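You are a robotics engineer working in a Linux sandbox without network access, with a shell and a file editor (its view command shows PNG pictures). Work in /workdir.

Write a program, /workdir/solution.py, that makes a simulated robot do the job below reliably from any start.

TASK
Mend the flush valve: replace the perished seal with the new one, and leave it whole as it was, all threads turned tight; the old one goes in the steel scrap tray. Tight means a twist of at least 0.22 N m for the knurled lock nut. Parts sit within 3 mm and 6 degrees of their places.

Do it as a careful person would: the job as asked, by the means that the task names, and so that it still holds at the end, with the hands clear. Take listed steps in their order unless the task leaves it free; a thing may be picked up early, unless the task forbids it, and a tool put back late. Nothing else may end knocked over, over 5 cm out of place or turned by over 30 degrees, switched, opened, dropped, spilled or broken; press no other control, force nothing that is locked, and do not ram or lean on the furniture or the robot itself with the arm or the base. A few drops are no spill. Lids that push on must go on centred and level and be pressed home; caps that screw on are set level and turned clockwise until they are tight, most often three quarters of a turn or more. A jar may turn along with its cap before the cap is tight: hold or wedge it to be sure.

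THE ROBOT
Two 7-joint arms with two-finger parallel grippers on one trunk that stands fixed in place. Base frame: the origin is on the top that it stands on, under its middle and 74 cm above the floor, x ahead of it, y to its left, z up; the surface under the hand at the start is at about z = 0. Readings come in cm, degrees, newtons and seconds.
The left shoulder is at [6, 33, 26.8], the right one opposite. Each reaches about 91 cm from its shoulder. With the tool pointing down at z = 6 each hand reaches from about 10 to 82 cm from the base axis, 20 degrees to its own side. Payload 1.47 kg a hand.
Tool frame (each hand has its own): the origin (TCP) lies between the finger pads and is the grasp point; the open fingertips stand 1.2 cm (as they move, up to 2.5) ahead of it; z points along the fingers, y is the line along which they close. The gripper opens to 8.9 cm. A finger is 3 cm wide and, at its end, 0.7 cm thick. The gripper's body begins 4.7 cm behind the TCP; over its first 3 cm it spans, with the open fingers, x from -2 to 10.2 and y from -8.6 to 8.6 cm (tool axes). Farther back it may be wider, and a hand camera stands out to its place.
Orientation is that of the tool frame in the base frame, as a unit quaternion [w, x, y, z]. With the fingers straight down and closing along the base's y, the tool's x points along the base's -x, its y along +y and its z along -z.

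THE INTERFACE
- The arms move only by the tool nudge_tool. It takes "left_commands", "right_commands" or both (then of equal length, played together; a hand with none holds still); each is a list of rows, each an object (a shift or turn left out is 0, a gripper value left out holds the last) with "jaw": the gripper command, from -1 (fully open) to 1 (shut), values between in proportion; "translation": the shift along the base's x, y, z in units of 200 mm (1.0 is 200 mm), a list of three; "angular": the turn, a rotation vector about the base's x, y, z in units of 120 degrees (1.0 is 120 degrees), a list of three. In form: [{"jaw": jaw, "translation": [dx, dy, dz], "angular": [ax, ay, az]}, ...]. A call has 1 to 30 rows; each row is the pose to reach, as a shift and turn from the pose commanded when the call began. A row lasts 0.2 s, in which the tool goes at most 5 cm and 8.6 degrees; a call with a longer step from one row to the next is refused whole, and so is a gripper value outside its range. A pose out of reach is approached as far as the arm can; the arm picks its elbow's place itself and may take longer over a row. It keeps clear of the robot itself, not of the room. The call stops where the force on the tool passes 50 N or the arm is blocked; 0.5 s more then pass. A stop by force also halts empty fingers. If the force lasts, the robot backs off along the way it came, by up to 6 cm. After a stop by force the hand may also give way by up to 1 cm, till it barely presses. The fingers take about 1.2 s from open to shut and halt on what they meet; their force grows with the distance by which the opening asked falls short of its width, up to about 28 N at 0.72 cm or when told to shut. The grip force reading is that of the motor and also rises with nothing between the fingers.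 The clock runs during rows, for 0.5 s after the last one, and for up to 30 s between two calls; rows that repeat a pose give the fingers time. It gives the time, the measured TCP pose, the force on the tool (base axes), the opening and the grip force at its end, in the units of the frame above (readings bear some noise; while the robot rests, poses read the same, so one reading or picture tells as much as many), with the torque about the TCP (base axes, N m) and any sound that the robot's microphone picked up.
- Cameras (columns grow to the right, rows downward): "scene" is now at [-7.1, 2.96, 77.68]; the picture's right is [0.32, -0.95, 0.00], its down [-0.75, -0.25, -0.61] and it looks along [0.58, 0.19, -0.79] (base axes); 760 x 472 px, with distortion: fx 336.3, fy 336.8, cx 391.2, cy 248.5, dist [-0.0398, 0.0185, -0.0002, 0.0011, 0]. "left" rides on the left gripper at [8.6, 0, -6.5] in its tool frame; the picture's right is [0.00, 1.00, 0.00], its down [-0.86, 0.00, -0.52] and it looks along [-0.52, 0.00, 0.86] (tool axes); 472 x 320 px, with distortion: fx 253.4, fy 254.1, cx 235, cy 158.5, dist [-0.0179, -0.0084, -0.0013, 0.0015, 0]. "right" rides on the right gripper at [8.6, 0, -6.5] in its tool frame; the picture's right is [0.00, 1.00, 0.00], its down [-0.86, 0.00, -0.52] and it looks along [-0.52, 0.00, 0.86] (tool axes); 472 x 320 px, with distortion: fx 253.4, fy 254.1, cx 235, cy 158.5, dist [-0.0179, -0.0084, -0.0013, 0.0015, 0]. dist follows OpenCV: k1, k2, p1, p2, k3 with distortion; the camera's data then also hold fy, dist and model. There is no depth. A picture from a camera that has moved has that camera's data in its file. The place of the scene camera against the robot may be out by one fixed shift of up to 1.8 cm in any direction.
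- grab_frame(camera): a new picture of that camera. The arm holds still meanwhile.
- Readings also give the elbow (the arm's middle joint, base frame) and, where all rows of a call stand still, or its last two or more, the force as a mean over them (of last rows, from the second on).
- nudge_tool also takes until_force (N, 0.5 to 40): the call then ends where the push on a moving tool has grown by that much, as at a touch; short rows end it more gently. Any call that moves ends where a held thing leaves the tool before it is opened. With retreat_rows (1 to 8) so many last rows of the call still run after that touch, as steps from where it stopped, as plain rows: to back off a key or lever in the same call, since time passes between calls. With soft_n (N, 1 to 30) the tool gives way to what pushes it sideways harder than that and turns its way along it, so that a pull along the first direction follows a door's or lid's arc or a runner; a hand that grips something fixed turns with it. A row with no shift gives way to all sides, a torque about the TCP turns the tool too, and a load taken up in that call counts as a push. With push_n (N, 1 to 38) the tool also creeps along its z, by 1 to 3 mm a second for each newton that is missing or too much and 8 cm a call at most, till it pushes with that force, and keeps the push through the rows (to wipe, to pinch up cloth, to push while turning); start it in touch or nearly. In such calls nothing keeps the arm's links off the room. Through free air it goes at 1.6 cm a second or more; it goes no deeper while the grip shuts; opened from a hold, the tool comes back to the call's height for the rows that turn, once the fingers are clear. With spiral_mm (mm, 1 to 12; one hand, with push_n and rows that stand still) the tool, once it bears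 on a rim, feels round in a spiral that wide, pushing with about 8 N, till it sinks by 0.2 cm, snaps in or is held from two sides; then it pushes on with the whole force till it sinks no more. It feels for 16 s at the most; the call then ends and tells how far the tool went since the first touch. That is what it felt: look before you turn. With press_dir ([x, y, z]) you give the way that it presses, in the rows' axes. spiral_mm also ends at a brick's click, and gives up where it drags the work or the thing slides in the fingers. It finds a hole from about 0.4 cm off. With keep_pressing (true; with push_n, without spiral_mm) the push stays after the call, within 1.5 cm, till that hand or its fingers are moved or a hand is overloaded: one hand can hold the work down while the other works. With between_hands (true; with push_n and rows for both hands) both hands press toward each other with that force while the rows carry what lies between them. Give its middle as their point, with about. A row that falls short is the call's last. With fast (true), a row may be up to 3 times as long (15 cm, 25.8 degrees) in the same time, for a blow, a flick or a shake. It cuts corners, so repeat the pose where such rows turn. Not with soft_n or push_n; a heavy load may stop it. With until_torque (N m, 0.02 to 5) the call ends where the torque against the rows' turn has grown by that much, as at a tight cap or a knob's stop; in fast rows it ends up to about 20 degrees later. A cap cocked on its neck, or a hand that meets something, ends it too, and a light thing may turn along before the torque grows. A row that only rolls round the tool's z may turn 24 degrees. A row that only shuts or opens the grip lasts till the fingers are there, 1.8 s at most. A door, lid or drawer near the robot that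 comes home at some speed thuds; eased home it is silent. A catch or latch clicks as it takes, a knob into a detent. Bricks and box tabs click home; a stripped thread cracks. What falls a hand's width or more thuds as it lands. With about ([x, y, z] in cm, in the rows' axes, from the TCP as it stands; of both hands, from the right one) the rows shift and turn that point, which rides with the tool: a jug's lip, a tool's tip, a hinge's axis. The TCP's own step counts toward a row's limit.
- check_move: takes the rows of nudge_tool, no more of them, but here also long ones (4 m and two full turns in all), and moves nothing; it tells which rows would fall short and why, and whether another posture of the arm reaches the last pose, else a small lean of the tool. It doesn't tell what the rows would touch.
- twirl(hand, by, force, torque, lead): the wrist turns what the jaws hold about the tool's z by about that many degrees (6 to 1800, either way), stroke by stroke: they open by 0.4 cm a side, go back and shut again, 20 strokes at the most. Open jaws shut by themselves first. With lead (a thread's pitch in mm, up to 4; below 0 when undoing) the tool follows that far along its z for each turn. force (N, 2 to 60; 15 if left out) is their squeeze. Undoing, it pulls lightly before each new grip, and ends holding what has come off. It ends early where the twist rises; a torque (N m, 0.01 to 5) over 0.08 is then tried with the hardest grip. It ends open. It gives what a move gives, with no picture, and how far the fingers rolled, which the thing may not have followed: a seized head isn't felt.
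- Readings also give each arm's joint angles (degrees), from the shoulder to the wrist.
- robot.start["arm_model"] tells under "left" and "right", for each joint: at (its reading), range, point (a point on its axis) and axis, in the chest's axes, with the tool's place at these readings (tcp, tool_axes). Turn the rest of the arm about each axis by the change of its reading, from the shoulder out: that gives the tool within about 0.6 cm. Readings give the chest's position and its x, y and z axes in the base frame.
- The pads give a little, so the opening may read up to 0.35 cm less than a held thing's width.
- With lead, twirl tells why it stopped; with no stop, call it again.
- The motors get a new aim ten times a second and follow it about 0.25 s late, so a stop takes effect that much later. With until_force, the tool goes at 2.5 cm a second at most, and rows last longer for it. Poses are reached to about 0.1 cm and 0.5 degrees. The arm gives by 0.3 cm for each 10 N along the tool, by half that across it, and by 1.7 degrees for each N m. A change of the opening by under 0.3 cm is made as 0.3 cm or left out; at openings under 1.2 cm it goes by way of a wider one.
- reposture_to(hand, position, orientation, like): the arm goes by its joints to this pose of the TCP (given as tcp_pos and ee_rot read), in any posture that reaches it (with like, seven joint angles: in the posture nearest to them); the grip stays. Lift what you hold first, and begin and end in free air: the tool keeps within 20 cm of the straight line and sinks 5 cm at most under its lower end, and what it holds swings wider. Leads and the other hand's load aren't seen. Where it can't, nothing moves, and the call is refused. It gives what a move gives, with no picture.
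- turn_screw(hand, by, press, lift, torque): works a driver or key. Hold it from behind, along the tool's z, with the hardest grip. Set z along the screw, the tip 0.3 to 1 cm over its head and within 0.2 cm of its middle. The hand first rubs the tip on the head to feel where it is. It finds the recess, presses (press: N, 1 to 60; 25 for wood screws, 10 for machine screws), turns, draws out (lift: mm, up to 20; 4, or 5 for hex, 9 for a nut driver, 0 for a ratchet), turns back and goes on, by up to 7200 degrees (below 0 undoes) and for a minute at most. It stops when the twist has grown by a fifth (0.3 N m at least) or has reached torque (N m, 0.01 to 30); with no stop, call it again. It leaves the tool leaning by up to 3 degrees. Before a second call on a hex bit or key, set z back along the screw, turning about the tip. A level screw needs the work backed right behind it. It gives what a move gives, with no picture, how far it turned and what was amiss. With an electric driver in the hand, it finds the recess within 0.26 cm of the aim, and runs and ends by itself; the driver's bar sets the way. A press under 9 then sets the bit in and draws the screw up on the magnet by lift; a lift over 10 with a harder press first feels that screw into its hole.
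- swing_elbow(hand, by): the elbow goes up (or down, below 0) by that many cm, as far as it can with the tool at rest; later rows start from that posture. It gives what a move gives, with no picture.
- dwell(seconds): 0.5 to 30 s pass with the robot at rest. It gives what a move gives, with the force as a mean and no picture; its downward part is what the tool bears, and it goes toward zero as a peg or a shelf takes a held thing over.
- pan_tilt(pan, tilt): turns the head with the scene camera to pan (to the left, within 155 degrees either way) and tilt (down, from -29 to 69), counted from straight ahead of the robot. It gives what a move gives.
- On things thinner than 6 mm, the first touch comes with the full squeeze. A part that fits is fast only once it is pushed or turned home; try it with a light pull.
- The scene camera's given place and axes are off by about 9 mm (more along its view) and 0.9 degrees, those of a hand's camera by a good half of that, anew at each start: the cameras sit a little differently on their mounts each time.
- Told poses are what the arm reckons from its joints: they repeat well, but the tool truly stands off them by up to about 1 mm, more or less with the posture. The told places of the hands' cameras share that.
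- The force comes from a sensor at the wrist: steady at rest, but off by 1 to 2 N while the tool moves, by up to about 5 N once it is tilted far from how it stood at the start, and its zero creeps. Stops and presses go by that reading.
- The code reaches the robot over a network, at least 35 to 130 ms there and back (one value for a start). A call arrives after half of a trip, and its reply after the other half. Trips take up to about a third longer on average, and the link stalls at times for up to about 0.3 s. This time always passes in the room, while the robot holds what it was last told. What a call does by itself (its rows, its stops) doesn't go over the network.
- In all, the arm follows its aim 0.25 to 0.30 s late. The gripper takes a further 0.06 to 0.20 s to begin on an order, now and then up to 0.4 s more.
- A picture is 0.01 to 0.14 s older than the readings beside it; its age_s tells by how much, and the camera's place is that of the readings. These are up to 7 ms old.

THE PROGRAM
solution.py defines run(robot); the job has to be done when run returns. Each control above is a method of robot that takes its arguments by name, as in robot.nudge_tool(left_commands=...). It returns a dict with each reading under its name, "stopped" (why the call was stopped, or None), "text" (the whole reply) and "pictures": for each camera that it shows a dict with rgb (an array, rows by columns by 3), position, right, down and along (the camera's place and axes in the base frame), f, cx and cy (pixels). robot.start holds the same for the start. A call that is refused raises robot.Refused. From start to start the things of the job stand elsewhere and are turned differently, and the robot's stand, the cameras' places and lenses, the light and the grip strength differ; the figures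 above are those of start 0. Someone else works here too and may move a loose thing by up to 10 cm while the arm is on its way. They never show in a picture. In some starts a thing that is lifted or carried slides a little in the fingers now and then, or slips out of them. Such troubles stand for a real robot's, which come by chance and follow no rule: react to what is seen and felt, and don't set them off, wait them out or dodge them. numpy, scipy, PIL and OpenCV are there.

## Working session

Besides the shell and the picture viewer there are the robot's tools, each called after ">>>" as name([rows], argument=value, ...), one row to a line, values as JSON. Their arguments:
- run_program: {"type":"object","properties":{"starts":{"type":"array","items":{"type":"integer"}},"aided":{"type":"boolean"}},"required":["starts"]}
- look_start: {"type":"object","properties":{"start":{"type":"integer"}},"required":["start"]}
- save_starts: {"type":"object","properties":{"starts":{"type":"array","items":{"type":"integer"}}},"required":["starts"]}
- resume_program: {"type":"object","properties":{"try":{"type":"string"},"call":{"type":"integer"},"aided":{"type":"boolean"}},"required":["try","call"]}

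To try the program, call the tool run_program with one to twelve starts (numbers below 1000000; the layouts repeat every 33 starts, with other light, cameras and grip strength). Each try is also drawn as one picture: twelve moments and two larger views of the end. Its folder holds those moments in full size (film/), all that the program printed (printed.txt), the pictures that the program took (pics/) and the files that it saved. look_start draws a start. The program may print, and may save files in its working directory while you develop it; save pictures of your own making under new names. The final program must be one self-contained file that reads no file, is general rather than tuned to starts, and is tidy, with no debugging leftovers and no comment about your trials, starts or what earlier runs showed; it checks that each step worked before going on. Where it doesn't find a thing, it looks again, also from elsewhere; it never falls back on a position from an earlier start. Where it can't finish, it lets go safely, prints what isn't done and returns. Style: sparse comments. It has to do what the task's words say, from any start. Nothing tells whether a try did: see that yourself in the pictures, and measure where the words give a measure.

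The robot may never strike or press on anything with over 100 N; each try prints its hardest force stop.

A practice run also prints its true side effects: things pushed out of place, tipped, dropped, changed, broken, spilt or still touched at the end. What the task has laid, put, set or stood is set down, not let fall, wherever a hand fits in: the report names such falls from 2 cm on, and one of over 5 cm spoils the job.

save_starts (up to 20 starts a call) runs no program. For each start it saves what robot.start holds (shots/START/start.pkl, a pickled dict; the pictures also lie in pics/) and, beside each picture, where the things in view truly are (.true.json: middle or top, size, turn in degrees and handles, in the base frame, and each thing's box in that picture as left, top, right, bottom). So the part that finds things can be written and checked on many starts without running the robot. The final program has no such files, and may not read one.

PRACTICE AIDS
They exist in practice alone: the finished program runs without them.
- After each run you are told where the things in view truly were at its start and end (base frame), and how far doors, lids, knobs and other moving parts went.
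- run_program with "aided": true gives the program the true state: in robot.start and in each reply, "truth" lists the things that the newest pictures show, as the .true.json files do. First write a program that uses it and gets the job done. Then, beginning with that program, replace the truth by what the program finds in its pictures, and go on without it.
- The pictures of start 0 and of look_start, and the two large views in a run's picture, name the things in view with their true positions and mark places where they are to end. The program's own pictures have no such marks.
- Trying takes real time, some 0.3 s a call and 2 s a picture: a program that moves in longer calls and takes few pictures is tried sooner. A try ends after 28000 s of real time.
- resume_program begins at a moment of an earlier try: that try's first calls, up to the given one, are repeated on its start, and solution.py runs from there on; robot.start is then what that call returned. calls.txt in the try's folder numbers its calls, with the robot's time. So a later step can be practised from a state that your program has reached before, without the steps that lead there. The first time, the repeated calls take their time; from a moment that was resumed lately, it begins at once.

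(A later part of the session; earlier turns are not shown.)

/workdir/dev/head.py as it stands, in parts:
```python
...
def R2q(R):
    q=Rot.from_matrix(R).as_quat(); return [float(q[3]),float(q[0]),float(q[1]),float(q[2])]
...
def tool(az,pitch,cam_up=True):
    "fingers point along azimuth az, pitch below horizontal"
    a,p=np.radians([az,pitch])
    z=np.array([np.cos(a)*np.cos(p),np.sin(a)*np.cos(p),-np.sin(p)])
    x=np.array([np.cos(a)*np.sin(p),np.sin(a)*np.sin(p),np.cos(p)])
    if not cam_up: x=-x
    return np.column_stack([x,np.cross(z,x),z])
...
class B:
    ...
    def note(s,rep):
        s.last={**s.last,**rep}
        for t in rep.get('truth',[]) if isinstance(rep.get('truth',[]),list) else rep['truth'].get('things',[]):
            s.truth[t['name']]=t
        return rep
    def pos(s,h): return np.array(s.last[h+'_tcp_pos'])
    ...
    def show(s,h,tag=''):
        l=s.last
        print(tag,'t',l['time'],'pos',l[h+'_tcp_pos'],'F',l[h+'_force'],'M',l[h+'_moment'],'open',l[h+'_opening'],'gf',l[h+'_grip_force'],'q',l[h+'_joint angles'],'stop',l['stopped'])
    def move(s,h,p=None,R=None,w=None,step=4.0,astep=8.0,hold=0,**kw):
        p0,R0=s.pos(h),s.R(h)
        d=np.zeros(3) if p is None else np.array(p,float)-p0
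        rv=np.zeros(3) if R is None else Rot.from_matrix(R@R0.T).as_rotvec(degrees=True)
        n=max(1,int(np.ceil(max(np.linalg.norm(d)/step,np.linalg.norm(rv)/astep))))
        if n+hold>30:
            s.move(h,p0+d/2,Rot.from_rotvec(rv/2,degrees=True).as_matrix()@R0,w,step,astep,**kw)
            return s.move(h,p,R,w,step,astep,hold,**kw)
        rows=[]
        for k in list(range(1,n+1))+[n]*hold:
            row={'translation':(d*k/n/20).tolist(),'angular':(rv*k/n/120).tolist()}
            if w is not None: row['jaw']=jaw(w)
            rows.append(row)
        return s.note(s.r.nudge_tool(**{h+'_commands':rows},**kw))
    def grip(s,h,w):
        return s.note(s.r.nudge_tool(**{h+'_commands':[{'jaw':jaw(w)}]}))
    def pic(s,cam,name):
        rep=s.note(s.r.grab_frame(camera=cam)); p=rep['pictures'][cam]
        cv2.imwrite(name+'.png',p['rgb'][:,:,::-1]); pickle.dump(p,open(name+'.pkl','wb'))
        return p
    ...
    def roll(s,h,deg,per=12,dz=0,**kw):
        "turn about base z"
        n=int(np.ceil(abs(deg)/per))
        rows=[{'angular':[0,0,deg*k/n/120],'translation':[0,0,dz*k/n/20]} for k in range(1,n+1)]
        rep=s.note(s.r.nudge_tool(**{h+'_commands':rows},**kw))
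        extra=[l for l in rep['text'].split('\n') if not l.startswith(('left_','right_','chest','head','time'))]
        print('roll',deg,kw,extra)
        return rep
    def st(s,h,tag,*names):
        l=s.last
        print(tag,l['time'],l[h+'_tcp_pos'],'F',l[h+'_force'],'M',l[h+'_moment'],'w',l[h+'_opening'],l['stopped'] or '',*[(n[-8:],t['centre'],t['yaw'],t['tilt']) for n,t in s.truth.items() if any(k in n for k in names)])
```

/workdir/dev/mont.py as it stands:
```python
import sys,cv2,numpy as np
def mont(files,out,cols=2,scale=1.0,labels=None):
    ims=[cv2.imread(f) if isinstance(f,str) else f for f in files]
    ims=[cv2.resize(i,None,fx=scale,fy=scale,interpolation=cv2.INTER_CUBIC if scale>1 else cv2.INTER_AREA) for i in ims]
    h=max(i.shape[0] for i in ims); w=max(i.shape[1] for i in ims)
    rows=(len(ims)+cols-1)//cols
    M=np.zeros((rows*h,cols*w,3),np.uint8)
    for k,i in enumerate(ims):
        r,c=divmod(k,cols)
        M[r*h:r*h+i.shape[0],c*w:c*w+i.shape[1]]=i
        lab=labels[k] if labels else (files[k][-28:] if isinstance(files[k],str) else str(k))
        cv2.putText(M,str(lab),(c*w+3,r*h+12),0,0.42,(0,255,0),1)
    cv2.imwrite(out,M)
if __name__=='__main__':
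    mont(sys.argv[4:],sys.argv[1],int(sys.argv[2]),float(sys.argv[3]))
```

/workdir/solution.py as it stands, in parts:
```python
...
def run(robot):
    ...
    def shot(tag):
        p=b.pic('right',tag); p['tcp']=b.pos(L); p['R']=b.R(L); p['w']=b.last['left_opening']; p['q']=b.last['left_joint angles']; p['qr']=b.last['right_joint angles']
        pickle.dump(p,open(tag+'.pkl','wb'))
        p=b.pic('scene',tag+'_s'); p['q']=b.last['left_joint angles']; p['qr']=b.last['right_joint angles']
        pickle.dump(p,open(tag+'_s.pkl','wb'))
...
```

View /tmp/m.png

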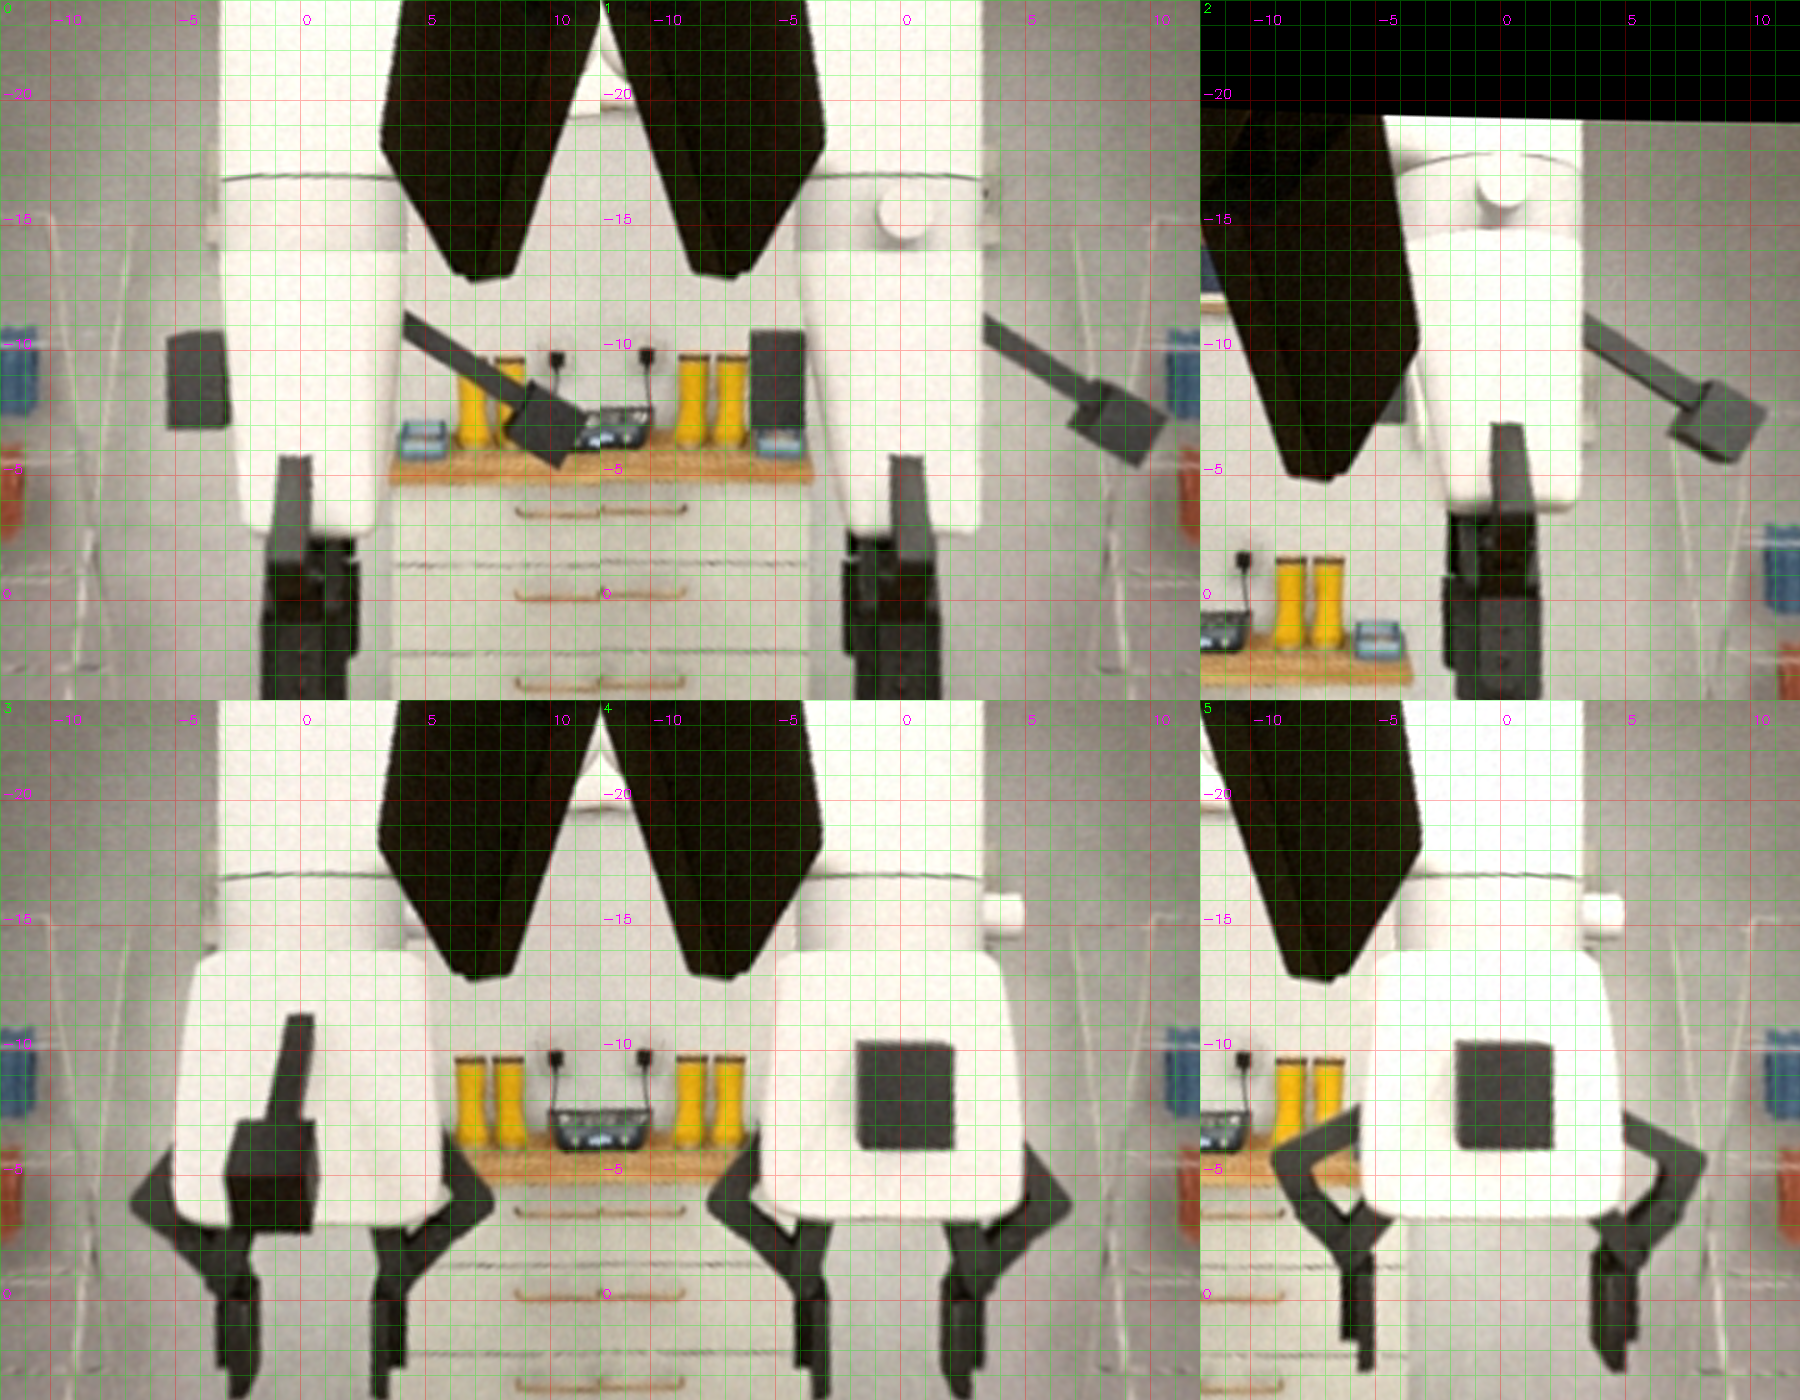

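```bash
cd /workdir; cat > dev/e5.py <<'E'
def run(robot):
    b=B(robot)
    Z=np.array([0,0,1.]); D=tool(180,90); L='left'
    v=np.array([48.4,24.7,0])
    def st(tag,*n): b.pic('right',tag+'_r'); b.st(L,tag,*n)
    T=tool(0,50,False); off=-1.6*T[:,2]-0.3*T[:,0]
    b.move(L,v+off+20*Z,T,w=6.0); b.pic(L,'t0')
    b.move(L,v+off+8*Z,T,step=1,until_force=3); st('t1','base'); b.pic(L,'t1')
    b.move(L,v+off+3.45*Z,T,step=0.5,until_force=3); st('t2','base'); b.pic(L,'t2')
    b.grip(L,0); st('t3','base','peri'); b.pic(L,'t3')
    if b.last['left_opening']<3: return
    b.move(L,b.pos(L)+1*Z,T,step=0.3,hold=3); st('t4','base','peri')
    b.move(L,b.pos(L)+14.5*Z,T,step=1,hold=3); st('t5','base','peri'); b.pic(L,'t5')
    b.move(L,[50,12,19],T); b.move(L,[50,12,6],tool(0,70,False)); st('t6','peri'); b.pic(L,'t6')
    b.move(L,[50,12,1],None,step=0.3,until_force=3); st('t7','peri')
    b.grip(L,6.2); st('t8','peri')
    b.move(L,[50,12,25],D)
    s=np.array([25.1,28.5,0])
    b.move(L,[35,24,28],D); b.show(L)
    for az in (90,135,180,-90):
        T=tool(az,50,False)
        try:
            rep=robot.reposture_to(hand=L,position=(s+[0,0,24]).tolist(),orientation=R2q(T)); b.note(rep); print(az,rep['text'][-400:]); b.show(L); break
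        except robot.Refused as e: print(az,e)
E
cat dev/head.py dev/e5.py > solution.py
```

```text
(no output)
```

>>> resume_program(try="runs/011_start0", call=151, aided=true)

```text
start 0: the program crashed; ended at 941 s after 1006 calls; force stops 0; side effects: fv worn is still touched; picture: runs/014_start0/film.png
truly, at the start (base frame, cm): flush valve base middle [48.2, 24.7, 8.1], turned 177.0 degrees; new seal middle [25.1, 28.5, 2.3], turned 179.0 degrees; overflow tube middle [48.2, 24.7, 8.2], turned 177.0 degrees; valve float middle [48.2, 24.7, 6.0], turned 177.0 degrees; valve housing middle [48.2, 24.7, 7.8], turned 177.0 degrees; knurled lock nut middle [48.2, 24.7, 15.2], turned 177.0 degrees; perished seal middle [48.2, 24.7, 3.5], turned 177.0 degrees; scrap top [78.9, 28.2, 0.4], turned 154.0 degrees; valve leaflet middle [53.8, -13.7, 13.3], turned 172.0 degrees; seal board middle [25.1, 28.5, 1.4], turned 179.0 degrees; small t-shirt middle [13.9, -12.8, 3.2], its own corners (two of the hem, then the upper outer ends) [[13.5, -4.9, 0.1], [14.3, -12.1, 0.1], [4.1, -17.7, 0.1], [21.6, -7.3, 0.1]], the middle of its top edge [11.7, -21.2, 0.5], 21% lying open
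truly, at the end (base frame, cm): flush valve base middle [48.3, 24.7, 8.1], turned -148.0 degrees; new seal middle [25.1, 28.5, 2.3], turned 179.0 degrees; overflow tube middle [68.1, 27.9, 4.5], turned -147.0 degrees; valve float middle [68.0, 27.9, 2.3], turned -147.0 degrees; valve housing middle [62.1, 19.0, 6.6], turned -146.0 degrees; knurled lock nut middle [60.0, 28.0, 0.8], turned -15.0 degrees; perished seal middle [50.4, 14.0, 15.6], turned -144.0 degrees; scrap top [78.9, 28.2, 0.4], turned 154.0 degrees; valve leaflet middle [53.8, -13.7, 13.3], turned 172.0 degrees; seal board middle [25.1, 28.5, 1.4], turned 179.0 degrees; small t-shirt middle [13.9, -12.8, 3.2], its own corners (two of the hem, then the upper outer ends) [[13.5, -4.9, 0.1], [14.3, -12.1, 0.1], [4.1, -17.7, 0.1], [21.6, -7.3, 0.1]], the middle of its top edge [11.7, -21.2, 0.5], 21% lying open; steel scrap tray middle [78.9, 28.2, 1.4], turned 154.0 degrees
t = runpy.run_path("solution.py")["run"](Robot())
  File "solution.py", line 81, in run
    b.move(L,[50,12,1],None,step=0.3,until_force=3); st('t7','peri')
    ~~~~~~^^^^^^^^^^^^^^^^^^^^^^^^^^^^^^^^^^^^^^^^^
  File "solution.py", line 36, in move
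    return s.move(h,p,R,w,step,astep,hold,**kw)
           ~~~~~~^^^^^^^^^^^^^^^^^^^^^^^^^^^^^^
  File "solution.py", line 36, in move
    return s.move(h,p,R,w,step,astep,hold,**kw)
           ~~~~~~^^^^^^^^^^^^^^^^^^^^^^^^^^^^^^
  File "solution.py", line 36, in move
    return s.move(h,p,R,w,step,astep,hold,**kw)
           ~~~~~~^^^^^^^^^^^^^^^^^^^^^^^^^^^^^^
  [Previous line repeated 983 more times]
  File "solution.py", line 35, in move
    s.move(h,p0+d/2,Rot.from_rotvec(rv/2,degrees=True).as_matrix()@R0,w,step,astep,**kw)
    ~~~~~~^^^^^^^^^^^^^^^^^^^^^^^^^^^^^^^^^^^^^^^^^^^^^^^^^^^^^^^^^^^^^^^^^^^^^^^^^^^^^^
  File "solution.py", line 42, in move
    return s.note(s.r.nudge_tool(**{h+'_commands':rows},**kw))
                  ~~~~~~~~~~~~~~^^^^^^^^^^^^^^^^^^^^^^^^^^^^^
    ~~~~~~~~~^^^^^^^^^^^^^^^^^^^^^^^^^^^^^^^^^^^^^^^^^^^^^^^^^^^^^^^^^^^^^^^^^^^^^^^^^^^^^^^^^^^^
    for chunk in iterable:
                 ^^^^^^^^
    yield from _iterencode_dict(o, _current_indent_level)
    yield from chunks
    yield from chunks
    yield from chunks
    yield from chunks
    yield buf + _floatstr(value)
                ~~~~~~~~~^^^^^^^
RecursionError: maximum recursion depth exceeded
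```

```bash
cd /workdir; r=$(ls -d runs/* | tail -1); python3 dev/mont.py /tmp/m.png 3 1.1 $r/{t0,t2,t2_r,t3,t5,t5_r,t6,t7_r,t8_r}.png; cat $r/printed.txt | head -5
```

```text
t1 169.5 [47.71, 24.68, 9.39] F [1.2, -0.6, 0.6] M [0.08, 0.22, 0.06] w 6.01  ('lve base', [48.4, 24.7, 8.1], -147.0, 0)
t2 172.3 [47.58, 24.65, 4.83] F [1.1, -0.7, 0.3] M [0.09, 0.19, 0.06] w 6.01  ('lve base', [48.4, 24.7, 8.1], -147.0, 0)
t3 174.3 [47.58, 24.68, 4.85] F [1.1, -0.5, 0.7] M [0.07, 0.2, 0.05] w 4.68  ('lve base', [48.3, 24.7, 8.1], -148.0, 0) ('hed seal', [48.3, 24.8, 3.5], -146.0, 0)
t4 176.4 [47.58, 24.65, 5.88] F [1.2, -0.4, 0.5] M [0.07, 0.21, 0.03] w 4.68  ('lve base', [48.3, 24.7, 8.1], -148.0, 0) ('hed seal', [48.3, 24.8, 4.5], -146.0, 0)
t5 180.6 [47.49, 24.69, 20.39] F [1.1, -0.5, 0.5] M [0.07, 0.21, 0.05] w 4.68  ('lve base', [48.3, 24.7, 8.1], -148.0, 0) ('hed seal', [48.3, 24.8, 19.0], -146.0, 0)[ WARN:0@0.035] global loadsave.cpp:275 findDecoder imread_('runs/014_start0/t7_r.png'): can't open/read file: check file path/integrity
[ WARN:0@0.035] global loadsave.cpp:275 findDecoder imread_('runs/014_start0/t8_r.png'): can't open/read file: check file path/integrity
Traceback (most recent call last):
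  File "/workdir/dev/mont.py", line 15, in <module>
    mont(sys.argv[4:],sys.argv[1],int(sys.argv[2]),float(sys.argv[3]))
    ~~~~^^^^^^^^^^^^^^^^^^^^^^^^^^^^^^^^^^^^^^^^^^^^^^^^^^^^^^^^^^^^^^
  File "/workdir/dev/mont.py", line 4, in mont
    ims=[cv2.resize(i,None,fx=scale,fy=scale,interpolation=cv2.INTER_CUBIC if scale>1 else cv2.INTER_AREA) for i in ims]
         ~~~~~~~~~~^^^^^^^^^^^^^^^^^^^^^^^^^^^^^^^^^^^^^^^^^^^^^^^^^^^^^^^^^^^^^^^^^^^^^^^^^^^^^^^^^^^^^^^
cv2.error: OpenCV(4.12.0) /io/opencv/modules/imgproc/src/resize.cpp:4208: error: (-215:Assertion failed) !ssize.empty() in function 'resize'
```

View /tmp/m.png

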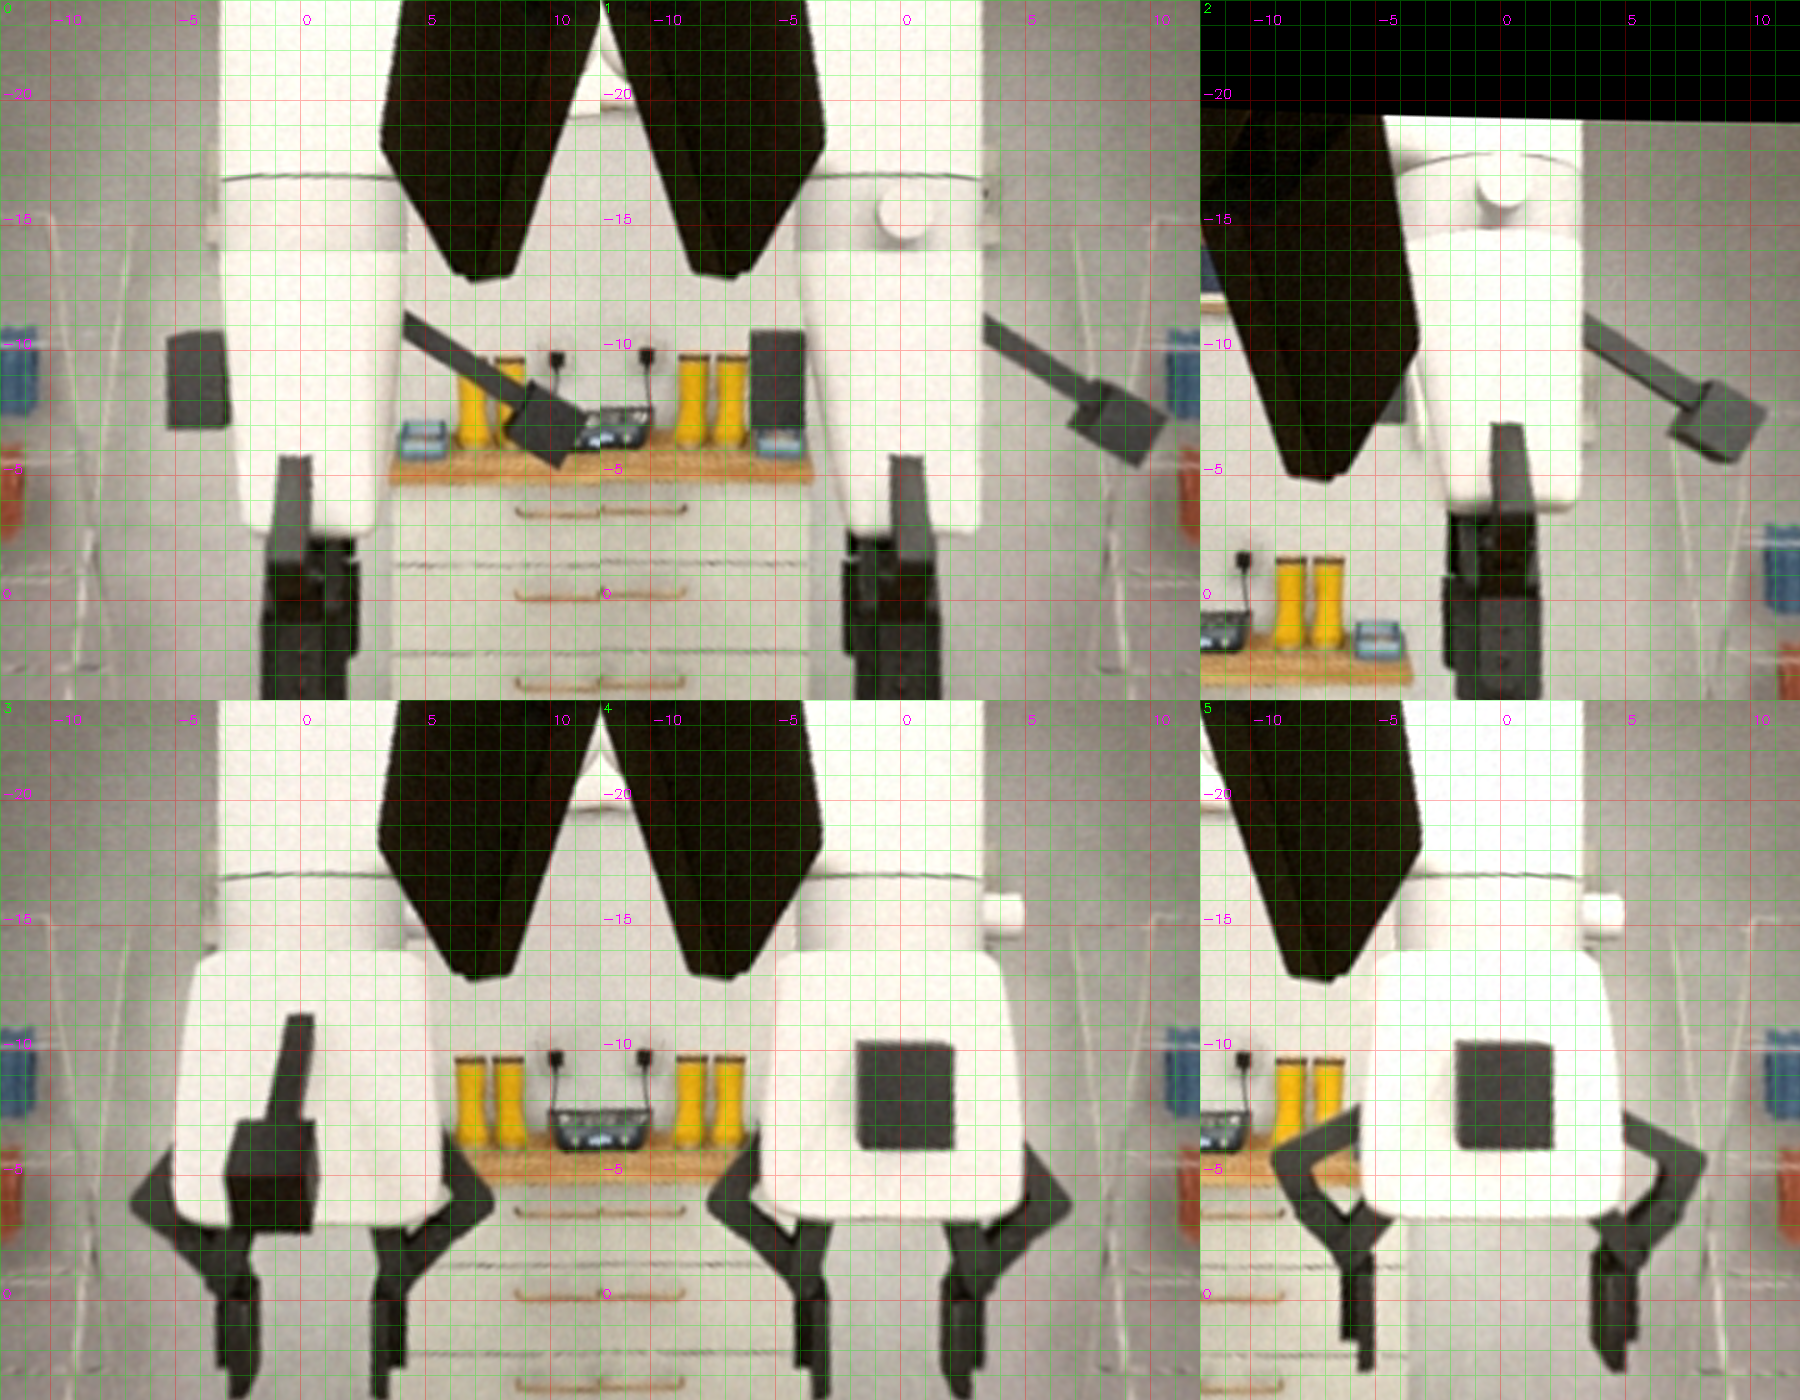

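```bash
cd /workdir; r=runs/014_start0; python3 dev/mont.py /tmp/m.png 3 1.1 $r/{t0,t2,t2_r,t3,t5,t5_r}.png; sed -n 150,172p $r/calls.txt | tr '\n' ';'
python3 - <<'E'
s=open('dev/head.py').read()
s=s.replace("""        if n+hold>30:
            s.move(h,p0+d/2,Rot.from_rotvec(rv/2,degrees=True).as_matrix()@R0,w,step,astep,**kw)
            return s.move(h,p,R,w,step,astep,hold,**kw)
""","""        n=min(n,30-hold)
""")
s=s.replace("        return s.note(s.r.nudge_tool(**{h+'_commands':rows},**kw))\n    def grip","""        rep=s.note(s.r.nudge_tool(**{h+'_commands':rows},**kw))
        extra=[l for l in rep['text'].split('\\n') if not l.startswith(('left','right','chest','head','time'))]
        if extra: print('  >>',extra)
        return rep
    def grip""")
open('dev/head.py','w').write(s)
E
```

```text
150 162.3 s grab_frame;151 162.3 s grab_frame;152 164.1 s nudge_tool;153 164.1 s grab_frame;154 169.5 s nudge_tool;155 169.6 s grab_frame;156 169.6 s grab_frame;157 172.3 s nudge_tool;158 172.3 s grab_frame;159 172.4 s grab_frame;160 174.3 s nudge_tool;161 174.4 s grab_frame;162 174.4 s grab_frame;163 176.4 s nudge_tool;164 176.4 s grab_frame;165 180.6 s nudge_tool;166 180.7 s grab_frame;167 180.7 s grab_frame;168 182.5 s nudge_tool;169 183.9 s nudge_tool;170 183.9 s grab_frame;171 184.0 s grab_frame;172 184.8 s nudge_tool;
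```

View /tmp/m.png

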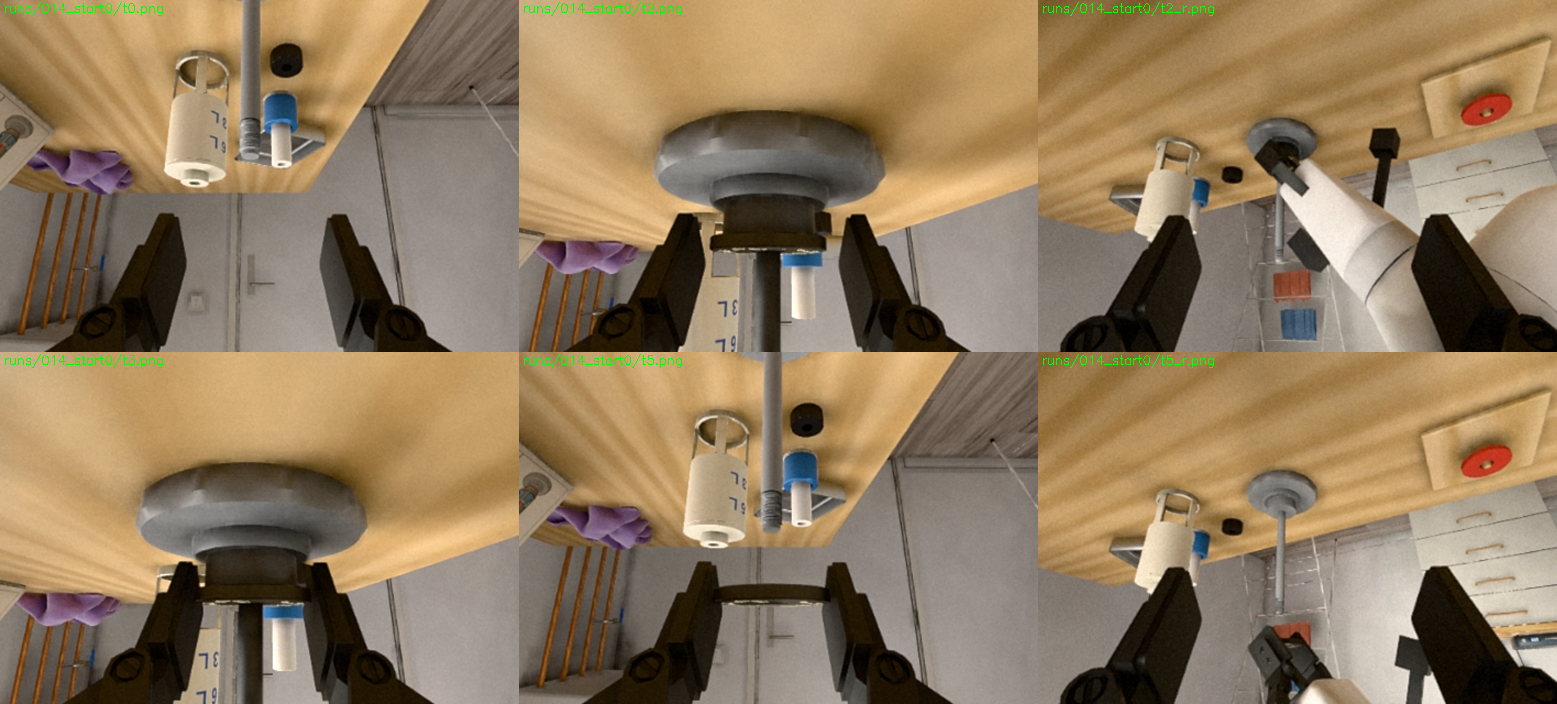

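```bash
cd /workdir; cat > dev/e7.py <<'E'
def run(robot):
    b=B(robot)
    Z=np.array([0,0,1.]); D=tool(180,90); L='left'
    v=np.array([48.3,24.7,0])
    def st(tag,*n): b.pic('right',tag+'_r'); b.st(L,tag,*n)
    b.move('right',[36,4,32]); b.move('right',[36,-6,36]); b.show('right')
    b.move(L,[50,12,20]); b.move(L,[50,12,6],tool(0,70,False)); st('t6','peri')
    b.move(L,[50,12,1],None,step=0.3,until_force=3); st('t7','peri')
    b.grip(L,6.0); st('t8','peri')
    b.move(L,[50,12,25],D)
    s=np.array([25.1,28.5,0])
    b.move(L,[35,24,30],D); b.show(L)
    T=tool(180,50,False); off=-1.6*T[:,2]-0.3*T[:,0]
    rep=robot.reposture_to(hand=L,position=(s+[0,0,26]).tolist(),orientation=R2q(T),like=[-13,-30,0,130,0,30,0]); b.note(rep); b.show(L)
    b.move(L,s+off+8*Z,T); b.pic(L,'n0'); b.show(L)
    b.move(L,s+off+2.25*Z,T,step=0.5,until_force=3); st('n1','new'); b.pic(L,'n1')
    b.grip(L,0); st('n2','new','board'); b.pic(L,'n2')
    b.move(L,s+off+5*Z,T,step=0.5); st('n3','new','board'); b.pic(L,'n3')
    b.move(L,s+off+22*Z,T); b.show(L)
    b.move(L,v+off+22*Z,T); b.show(L)
    b.move(L,v+off+17.5*Z,T); b.pic(L,'n4');st('n4','new','base')
    b.move(L,v+off+14*Z,T,step=0.25,until_force=2); b.pic(L,'n5');st('n5','new','base')
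E
cat dev/head.py dev/e7.py > solution.py
```

```text
(no output)
```

>>> resume_program(try="runs/014_start0", call=167, aided=true)

```text
start 0: the program ran to its end; ended at 216 s after 31 calls; force stops 0; side effects: plant is still touched; fv seal is still touched; picture: runs/015_start0/film.png
truly, at the start (base frame, cm): flush valve base middle [48.2, 24.7, 8.1], turned 177.0 degrees; new seal middle [25.1, 28.5, 2.3], turned 179.0 degrees; overflow tube middle [48.2, 24.7, 8.2], turned 177.0 degrees; valve float middle [48.2, 24.7, 6.0], turned 177.0 degrees; valve housing middle [48.2, 24.7, 7.8], turned 177.0 degrees; knurled lock nut middle [48.2, 24.7, 15.2], turned 177.0 degrees; perished seal middle [48.2, 24.7, 3.5], turned 177.0 degrees; scrap top [78.9, 28.2, 0.4], turned 154.0 degrees; valve leaflet middle [53.8, -13.7, 13.3], turned 172.0 degrees; seal board middle [25.1, 28.5, 1.4], turned 179.0 degrees; small t-shirt middle [13.9, -12.8, 3.2], its own corners (two of the hem, then the upper outer ends) [[13.5, -4.9, 0.1], [14.3, -12.1, 0.1], [4.1, -17.7, 0.1], [21.6, -7.3, 0.1]], the middle of its top edge [11.7, -21.2, 0.5], 21% lying open
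truly, at the end (base frame, cm): flush valve base middle [48.3, 24.7, 8.1], turned -148.0 degrees; new seal middle [48.3, 24.7, 14.0], turned 179.0 degrees; overflow tube middle [68.1, 27.9, 4.5], turned -147.0 degrees; valve float middle [68.0, 27.9, 2.3], turned -147.0 degrees; valve housing middle [62.1, 19.0, 6.6], turned -146.0 degrees; knurled lock nut middle [60.0, 28.0, 0.8], turned -15.0 degrees; perished seal middle [50.0, 12.0, 0.3], turned -145.0 degrees; scrap top [78.9, 28.2, 0.4], turned 154.0 degrees; seal board middle [25.1, 28.5, 1.4], turned 179.0 degrees; valve leaflet middle [53.8, -13.7, 13.3], turned 172.0 degrees; steel scrap tray middle [78.9, 28.2, 1.4], turned 154.0 degrees; small t-shirt middle [13.9, -12.8, 3.2], its own corners (two of the hem, then the upper outer ends) [[13.5, -4.9, 0.1], [14.3, -12.1, 0.1], [4.1, -17.7, 0.1], [21.6, -7.3, 0.1]], the middle of its top edge [11.7, -21.2, 0.5], 21% lying open
ong as the tool got"]
t7 190.6 [49.99, 11.91, 2.8] F [0.5, -0.2, 1.0] M [0.01, 0.13, 0.01] w 4.68  ('hed seal', [50.3, 12.0, 1.2], -145.0, 20)
t8 191.9 [49.99, 11.91, 2.8] F [0.5, -0.3, 0.3] M [0.04, 0.11, 0.03] w 5.95  ('hed seal', [50.0, 12.0, 0.3], -145.0, 0)
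  >> ['hardest press of base, trunk or arm so far: 109 N', 'stops so far: 1']
  >> ['hardest press of base, trunk or arm so far: 109 N', 'stops so far: 1']
 t 195.3 pos [34.98, 23.93, 30.06] F [0.0, 0.0, -0.1] M [0.0, 0.01, 0.0] open 5.95 gf 0.0 q [-51.5, -57.3, 43.3, 133.3, 35.7, 94.0, 158.2] stop None
 t 198.9 pos [25.08, 28.52, 25.98] F [-0.6, 0.5, -0.7] M [-0.09, -0.01, 0.05] open 5.95 gf 0.0 q [22.2, -20.7, -13.3, 133.3, 2.6, 106.2, 10.9] stop None
  >> ['hardest press of base, trunk or arm so far: 109 N', 'stops so far: 1']
 t 200.4 pos [25.92, 28.53, 9.41] F [-0.3, 0.7, -0.8] M [-0.09, 0.03, 0.07] open 5.95 gf 0.0 q [21.4, -2.6, -14.0, 146.6, 4.4, 76.0, 5.3] stop None
  >> ['hardest press of base, trunk or arm so far: 109 N', 'stops so far: 1']
n1 203.5 [25.86, 28.48, 3.74] F [-0.9, 0.4, -0.6] M [-0.07, -0.05, 0.06] w 5.95  ('new seal', [25.1, 28.5, 2.3], 179.0, 0)
n2 205.5 [25.86, 28.48, 3.75] F [-0.8, 0.5, -0.5] M [-0.06, -0.03, 0.06] w 4.68  ('new seal', [25.0, 28.5, 2.3], 179.0, 0) ('al board', [25.1, 28.5, 1.4], 179.0, 0)
  >> ['hardest press of base, trunk or arm so far: 109 N', 'stops so far: 1']
n3 207.4 [25.97, 28.51, 6.31] F [-0.5, 0.7, -0.9] M [-0.1, 0.0, 0.07] w 4.68  ('new seal', [25.1, 28.5, 4.8], 179.0, 0) ('al board', [25.1, 28.5, 1.4], 179.0, 0)
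  >> ['hardest press of base, trunk or arm so far: 109 N', 'stops so far: 1']
 t 209.2 pos [25.86, 28.43, 23.49] F [-0.6, 0.5, -0.8] M [-0.07, 0.0, 0.05] open 4.68 gf 26.9 q [20.0, -18.0, -11.9, 135.3, 2.9, 101.7, 9.5] stop None
  >> ['hardest press of base, trunk or arm so far: 109 N', 'stops so far: 1']
 t 211.0 pos [49.13, 24.66, 23.42] F [-0.5, 0.5, -0.9] M [-0.08, 0.01, 0.05] open 4.68 gf 27.4 q [18.6, 29.7, -14.9, 78.1, 10.0, 113.3, 3.3] stop None
  >> ['hardest press of base, trunk or arm so far: 109 N', 'stops so far: 1']
n4 212.0 [49.08, 24.77, 18.88] F [-0.4, 0.3, -0.8] M [-0.06, 0.0, 0.04] w 4.68  ('lve base', [48.3, 24.7, 8.1], -148.0, 0) ('new seal', [48.3, 24.8, 17.3], 179.0, 0)
  >> ['hardest press of base, trunk or arm so far: 109 N', 'stops so far: 1']
n5 215.5 [49.09, 24.7, 15.44] F [-0.8, 0.5, -0.9] M [-0.08, -0.03, 0.05] w 4.68  ('lve base', [48.3, 24.7, 8.1], -148.0, 0) ('new seal', [48.3, 24.7, 14.0], 179.0, 0)
```

```bash
cd /workdir; r=$(ls -d runs/* | tail -1); python3 dev/mont.py /tmp/m.png 3 1.1 $r/{n0,n1,n2,n3,n4,n5}.png; cat $r/printed.txt | head -8; tail -1 $r/calls.txt
```

```text
  >> ['the right upper arm leant on something, up to 122 N', 'hardest press of base, trunk or arm so far: 109 N', 'stops so far: 1', 'stopped in row 3 (right hand): the arm was blocked (upper arm on something outside); the commanded pose is now the measured one']
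 t 184.5 pos [36.2, -3.46, 34.71] F [-0.6, 1.5, 0.2] M [-0.2, -0.06, -0.09] open 8.89 gf 0.1 q [95.7, -47.0, -41.8, 136.4, -34.8, 53.5, -169.7] stop stopped in row 3 (right hand): the arm was blocked (upper arm on something outside); the commanded pose is now the measured one
  >> ['hardest press of base, trunk or arm so far: 109 N', 'stops so far: 1']
  >> ['hardest press of base, trunk or arm so far: 109 N', 'stops so far: 1']
t6 187.4 [50.02, 12.01, 6.06] F [0.5, -0.1, 0.3] M [0.05, 0.11, -0.01] w 4.68  ('hed seal', [50.3, 12.0, 4.5], -145.0, 20)
  >> ['hardest press of base, trunk or arm so far: 109 N', 'stops so far: 1', "stopped in row 13 (left hand): the force on the tool changed by as much as was asked; the commanded pose now lies on the row's line, as far along as the tool got"]
t7 190.6 [49.99, 11.91, 2.8] F [0.5, -0.2, 1.0] M [0.01, 0.13, 0.01] w 4.68  ('hed seal', [50.3, 12.0, 1.2], -145.0, 20)
t8 191.9 [49.99, 11.91, 2.8] F [0.5, -0.3, 0.3] M [0.04, 0.11, 0.03] w 5.95  ('hed seal', [50.0, 12.0, 0.3], -145.0, 0)
198 215.6 s grab_frame
```

View /tmp/m.png

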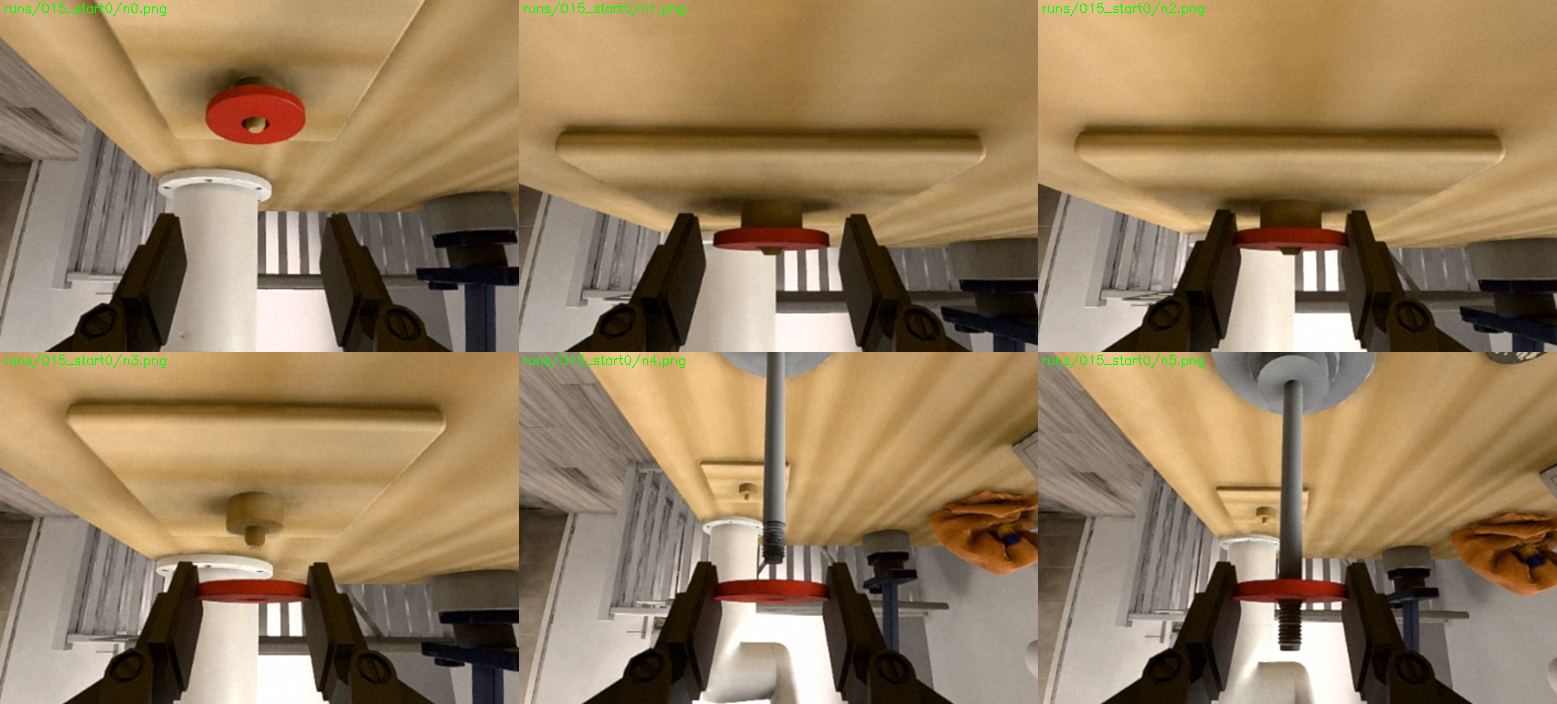

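```bash
cd /workdir; sed -i "s/('left','right','chest','head','time'))\]/('left','right','chest','head','time','hardest','stops so'))]/" dev/head.py; cat > dev/e8.py <<'E'
def run(robot):
    b=B(robot)
    Z=np.array([0,0,1.]); D=tool(180,90); L='left'
    v=np.array([48.3,24.7,0])
    def st(tag,*n): b.pic(L,tag); b.st(L,tag,*n)
    def roll(deg,per=20,**kw):
        n=int(np.ceil(abs(deg)/per))
        rows=[{'angular':[0,0,deg*k/n/120]} for k in range(1,n+1)]
        b.note(robot.nudge_tool(left_commands=rows,**kw))
        if b.last['stopped']: print(b.last['stopped'])
    T=tool(180,50,False); off=-1.6*T[:,2]-0.3*T[:,0]
    b.move(L,v+off+3.0*Z,T,step=0.5,until_force=3); st('s1','new','base')
    b.grip(L,6.0); b.move(L,v+off+20*Z,T,step=2); 
    D=tool(0,90)
    b.move(L,v+26*Z,D); st('s2','new','base')
    t=np.array([68.05,27.9,0])
    b.move(L,t+22*Z,D); b.move(L,t+9.55*Z,D,step=2); b.grip(L,0); st('t1','tube')
    b.move(L,t+28*Z,D); b.move(L,v+28*Z,D); b.move(L,v+26.3*Z,D); st('t2','tube','base')
    b.move(L,v+23*Z,D,step=0.25,until_force=2); st('t3','tube','base')
    if b.last['stopped']: return
    b.move(L,v+12.5*Z,D,step=0.5,until_force=3); st('t4','tube','base','float')
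    b.grip(L,8); b.move(L,v+22*Z,D)
    h=np.array([62.1,19,0])
    b.move(L,h+22*Z,D); b.move(L,h+12.45*Z,D,step=2); b.grip(L,0); st('h1','hous')
    b.move(L,h+31*Z,D); b.move(L,v+31*Z,D); b.move(L,v+13*Z,D,step=0.6,until_force=3); st('h2','hous','base')
    b.grip(L,8); b.move(L,v+22*Z,D)
    n=np.array([60,28,0])
    b.move(L,n+22*Z,D,w=5); b.move(L,n+2.7*Z,D,step=2); b.grip(L,0); st('n1','nut')
    b.move(L,n+21*Z,D); b.move(L,v+21*Z,D); roll(160-b.last['left_joint angles'][6]); b.move(L,v+19.5*Z); st('n2','nut','base'); b.show(L)
    b.move(L,v+16*Z,step=0.2,until_force=3); st('n3','nut','base')
    for k in range(9):
        b.note(robot.nudge_tool(left_commands=[{}]*5,push_n=8))
        roll(-165-b.last['left_joint angles'][6],push_n=8,until_torque=0.06); st('r%d'%k,'nut','base')
        if b.last['stopped']: break
        b.note(robot.nudge_tool(left_commands=[{'translation':[0,0,0.55/20]}]*2))
        b.grip('left',4.6)
        roll(165-b.last['left_joint angles'][6],per=24)
        b.grip('left',0)
E
cat dev/head.py dev/e8.py > solution.py
```

```text
(no output)
```

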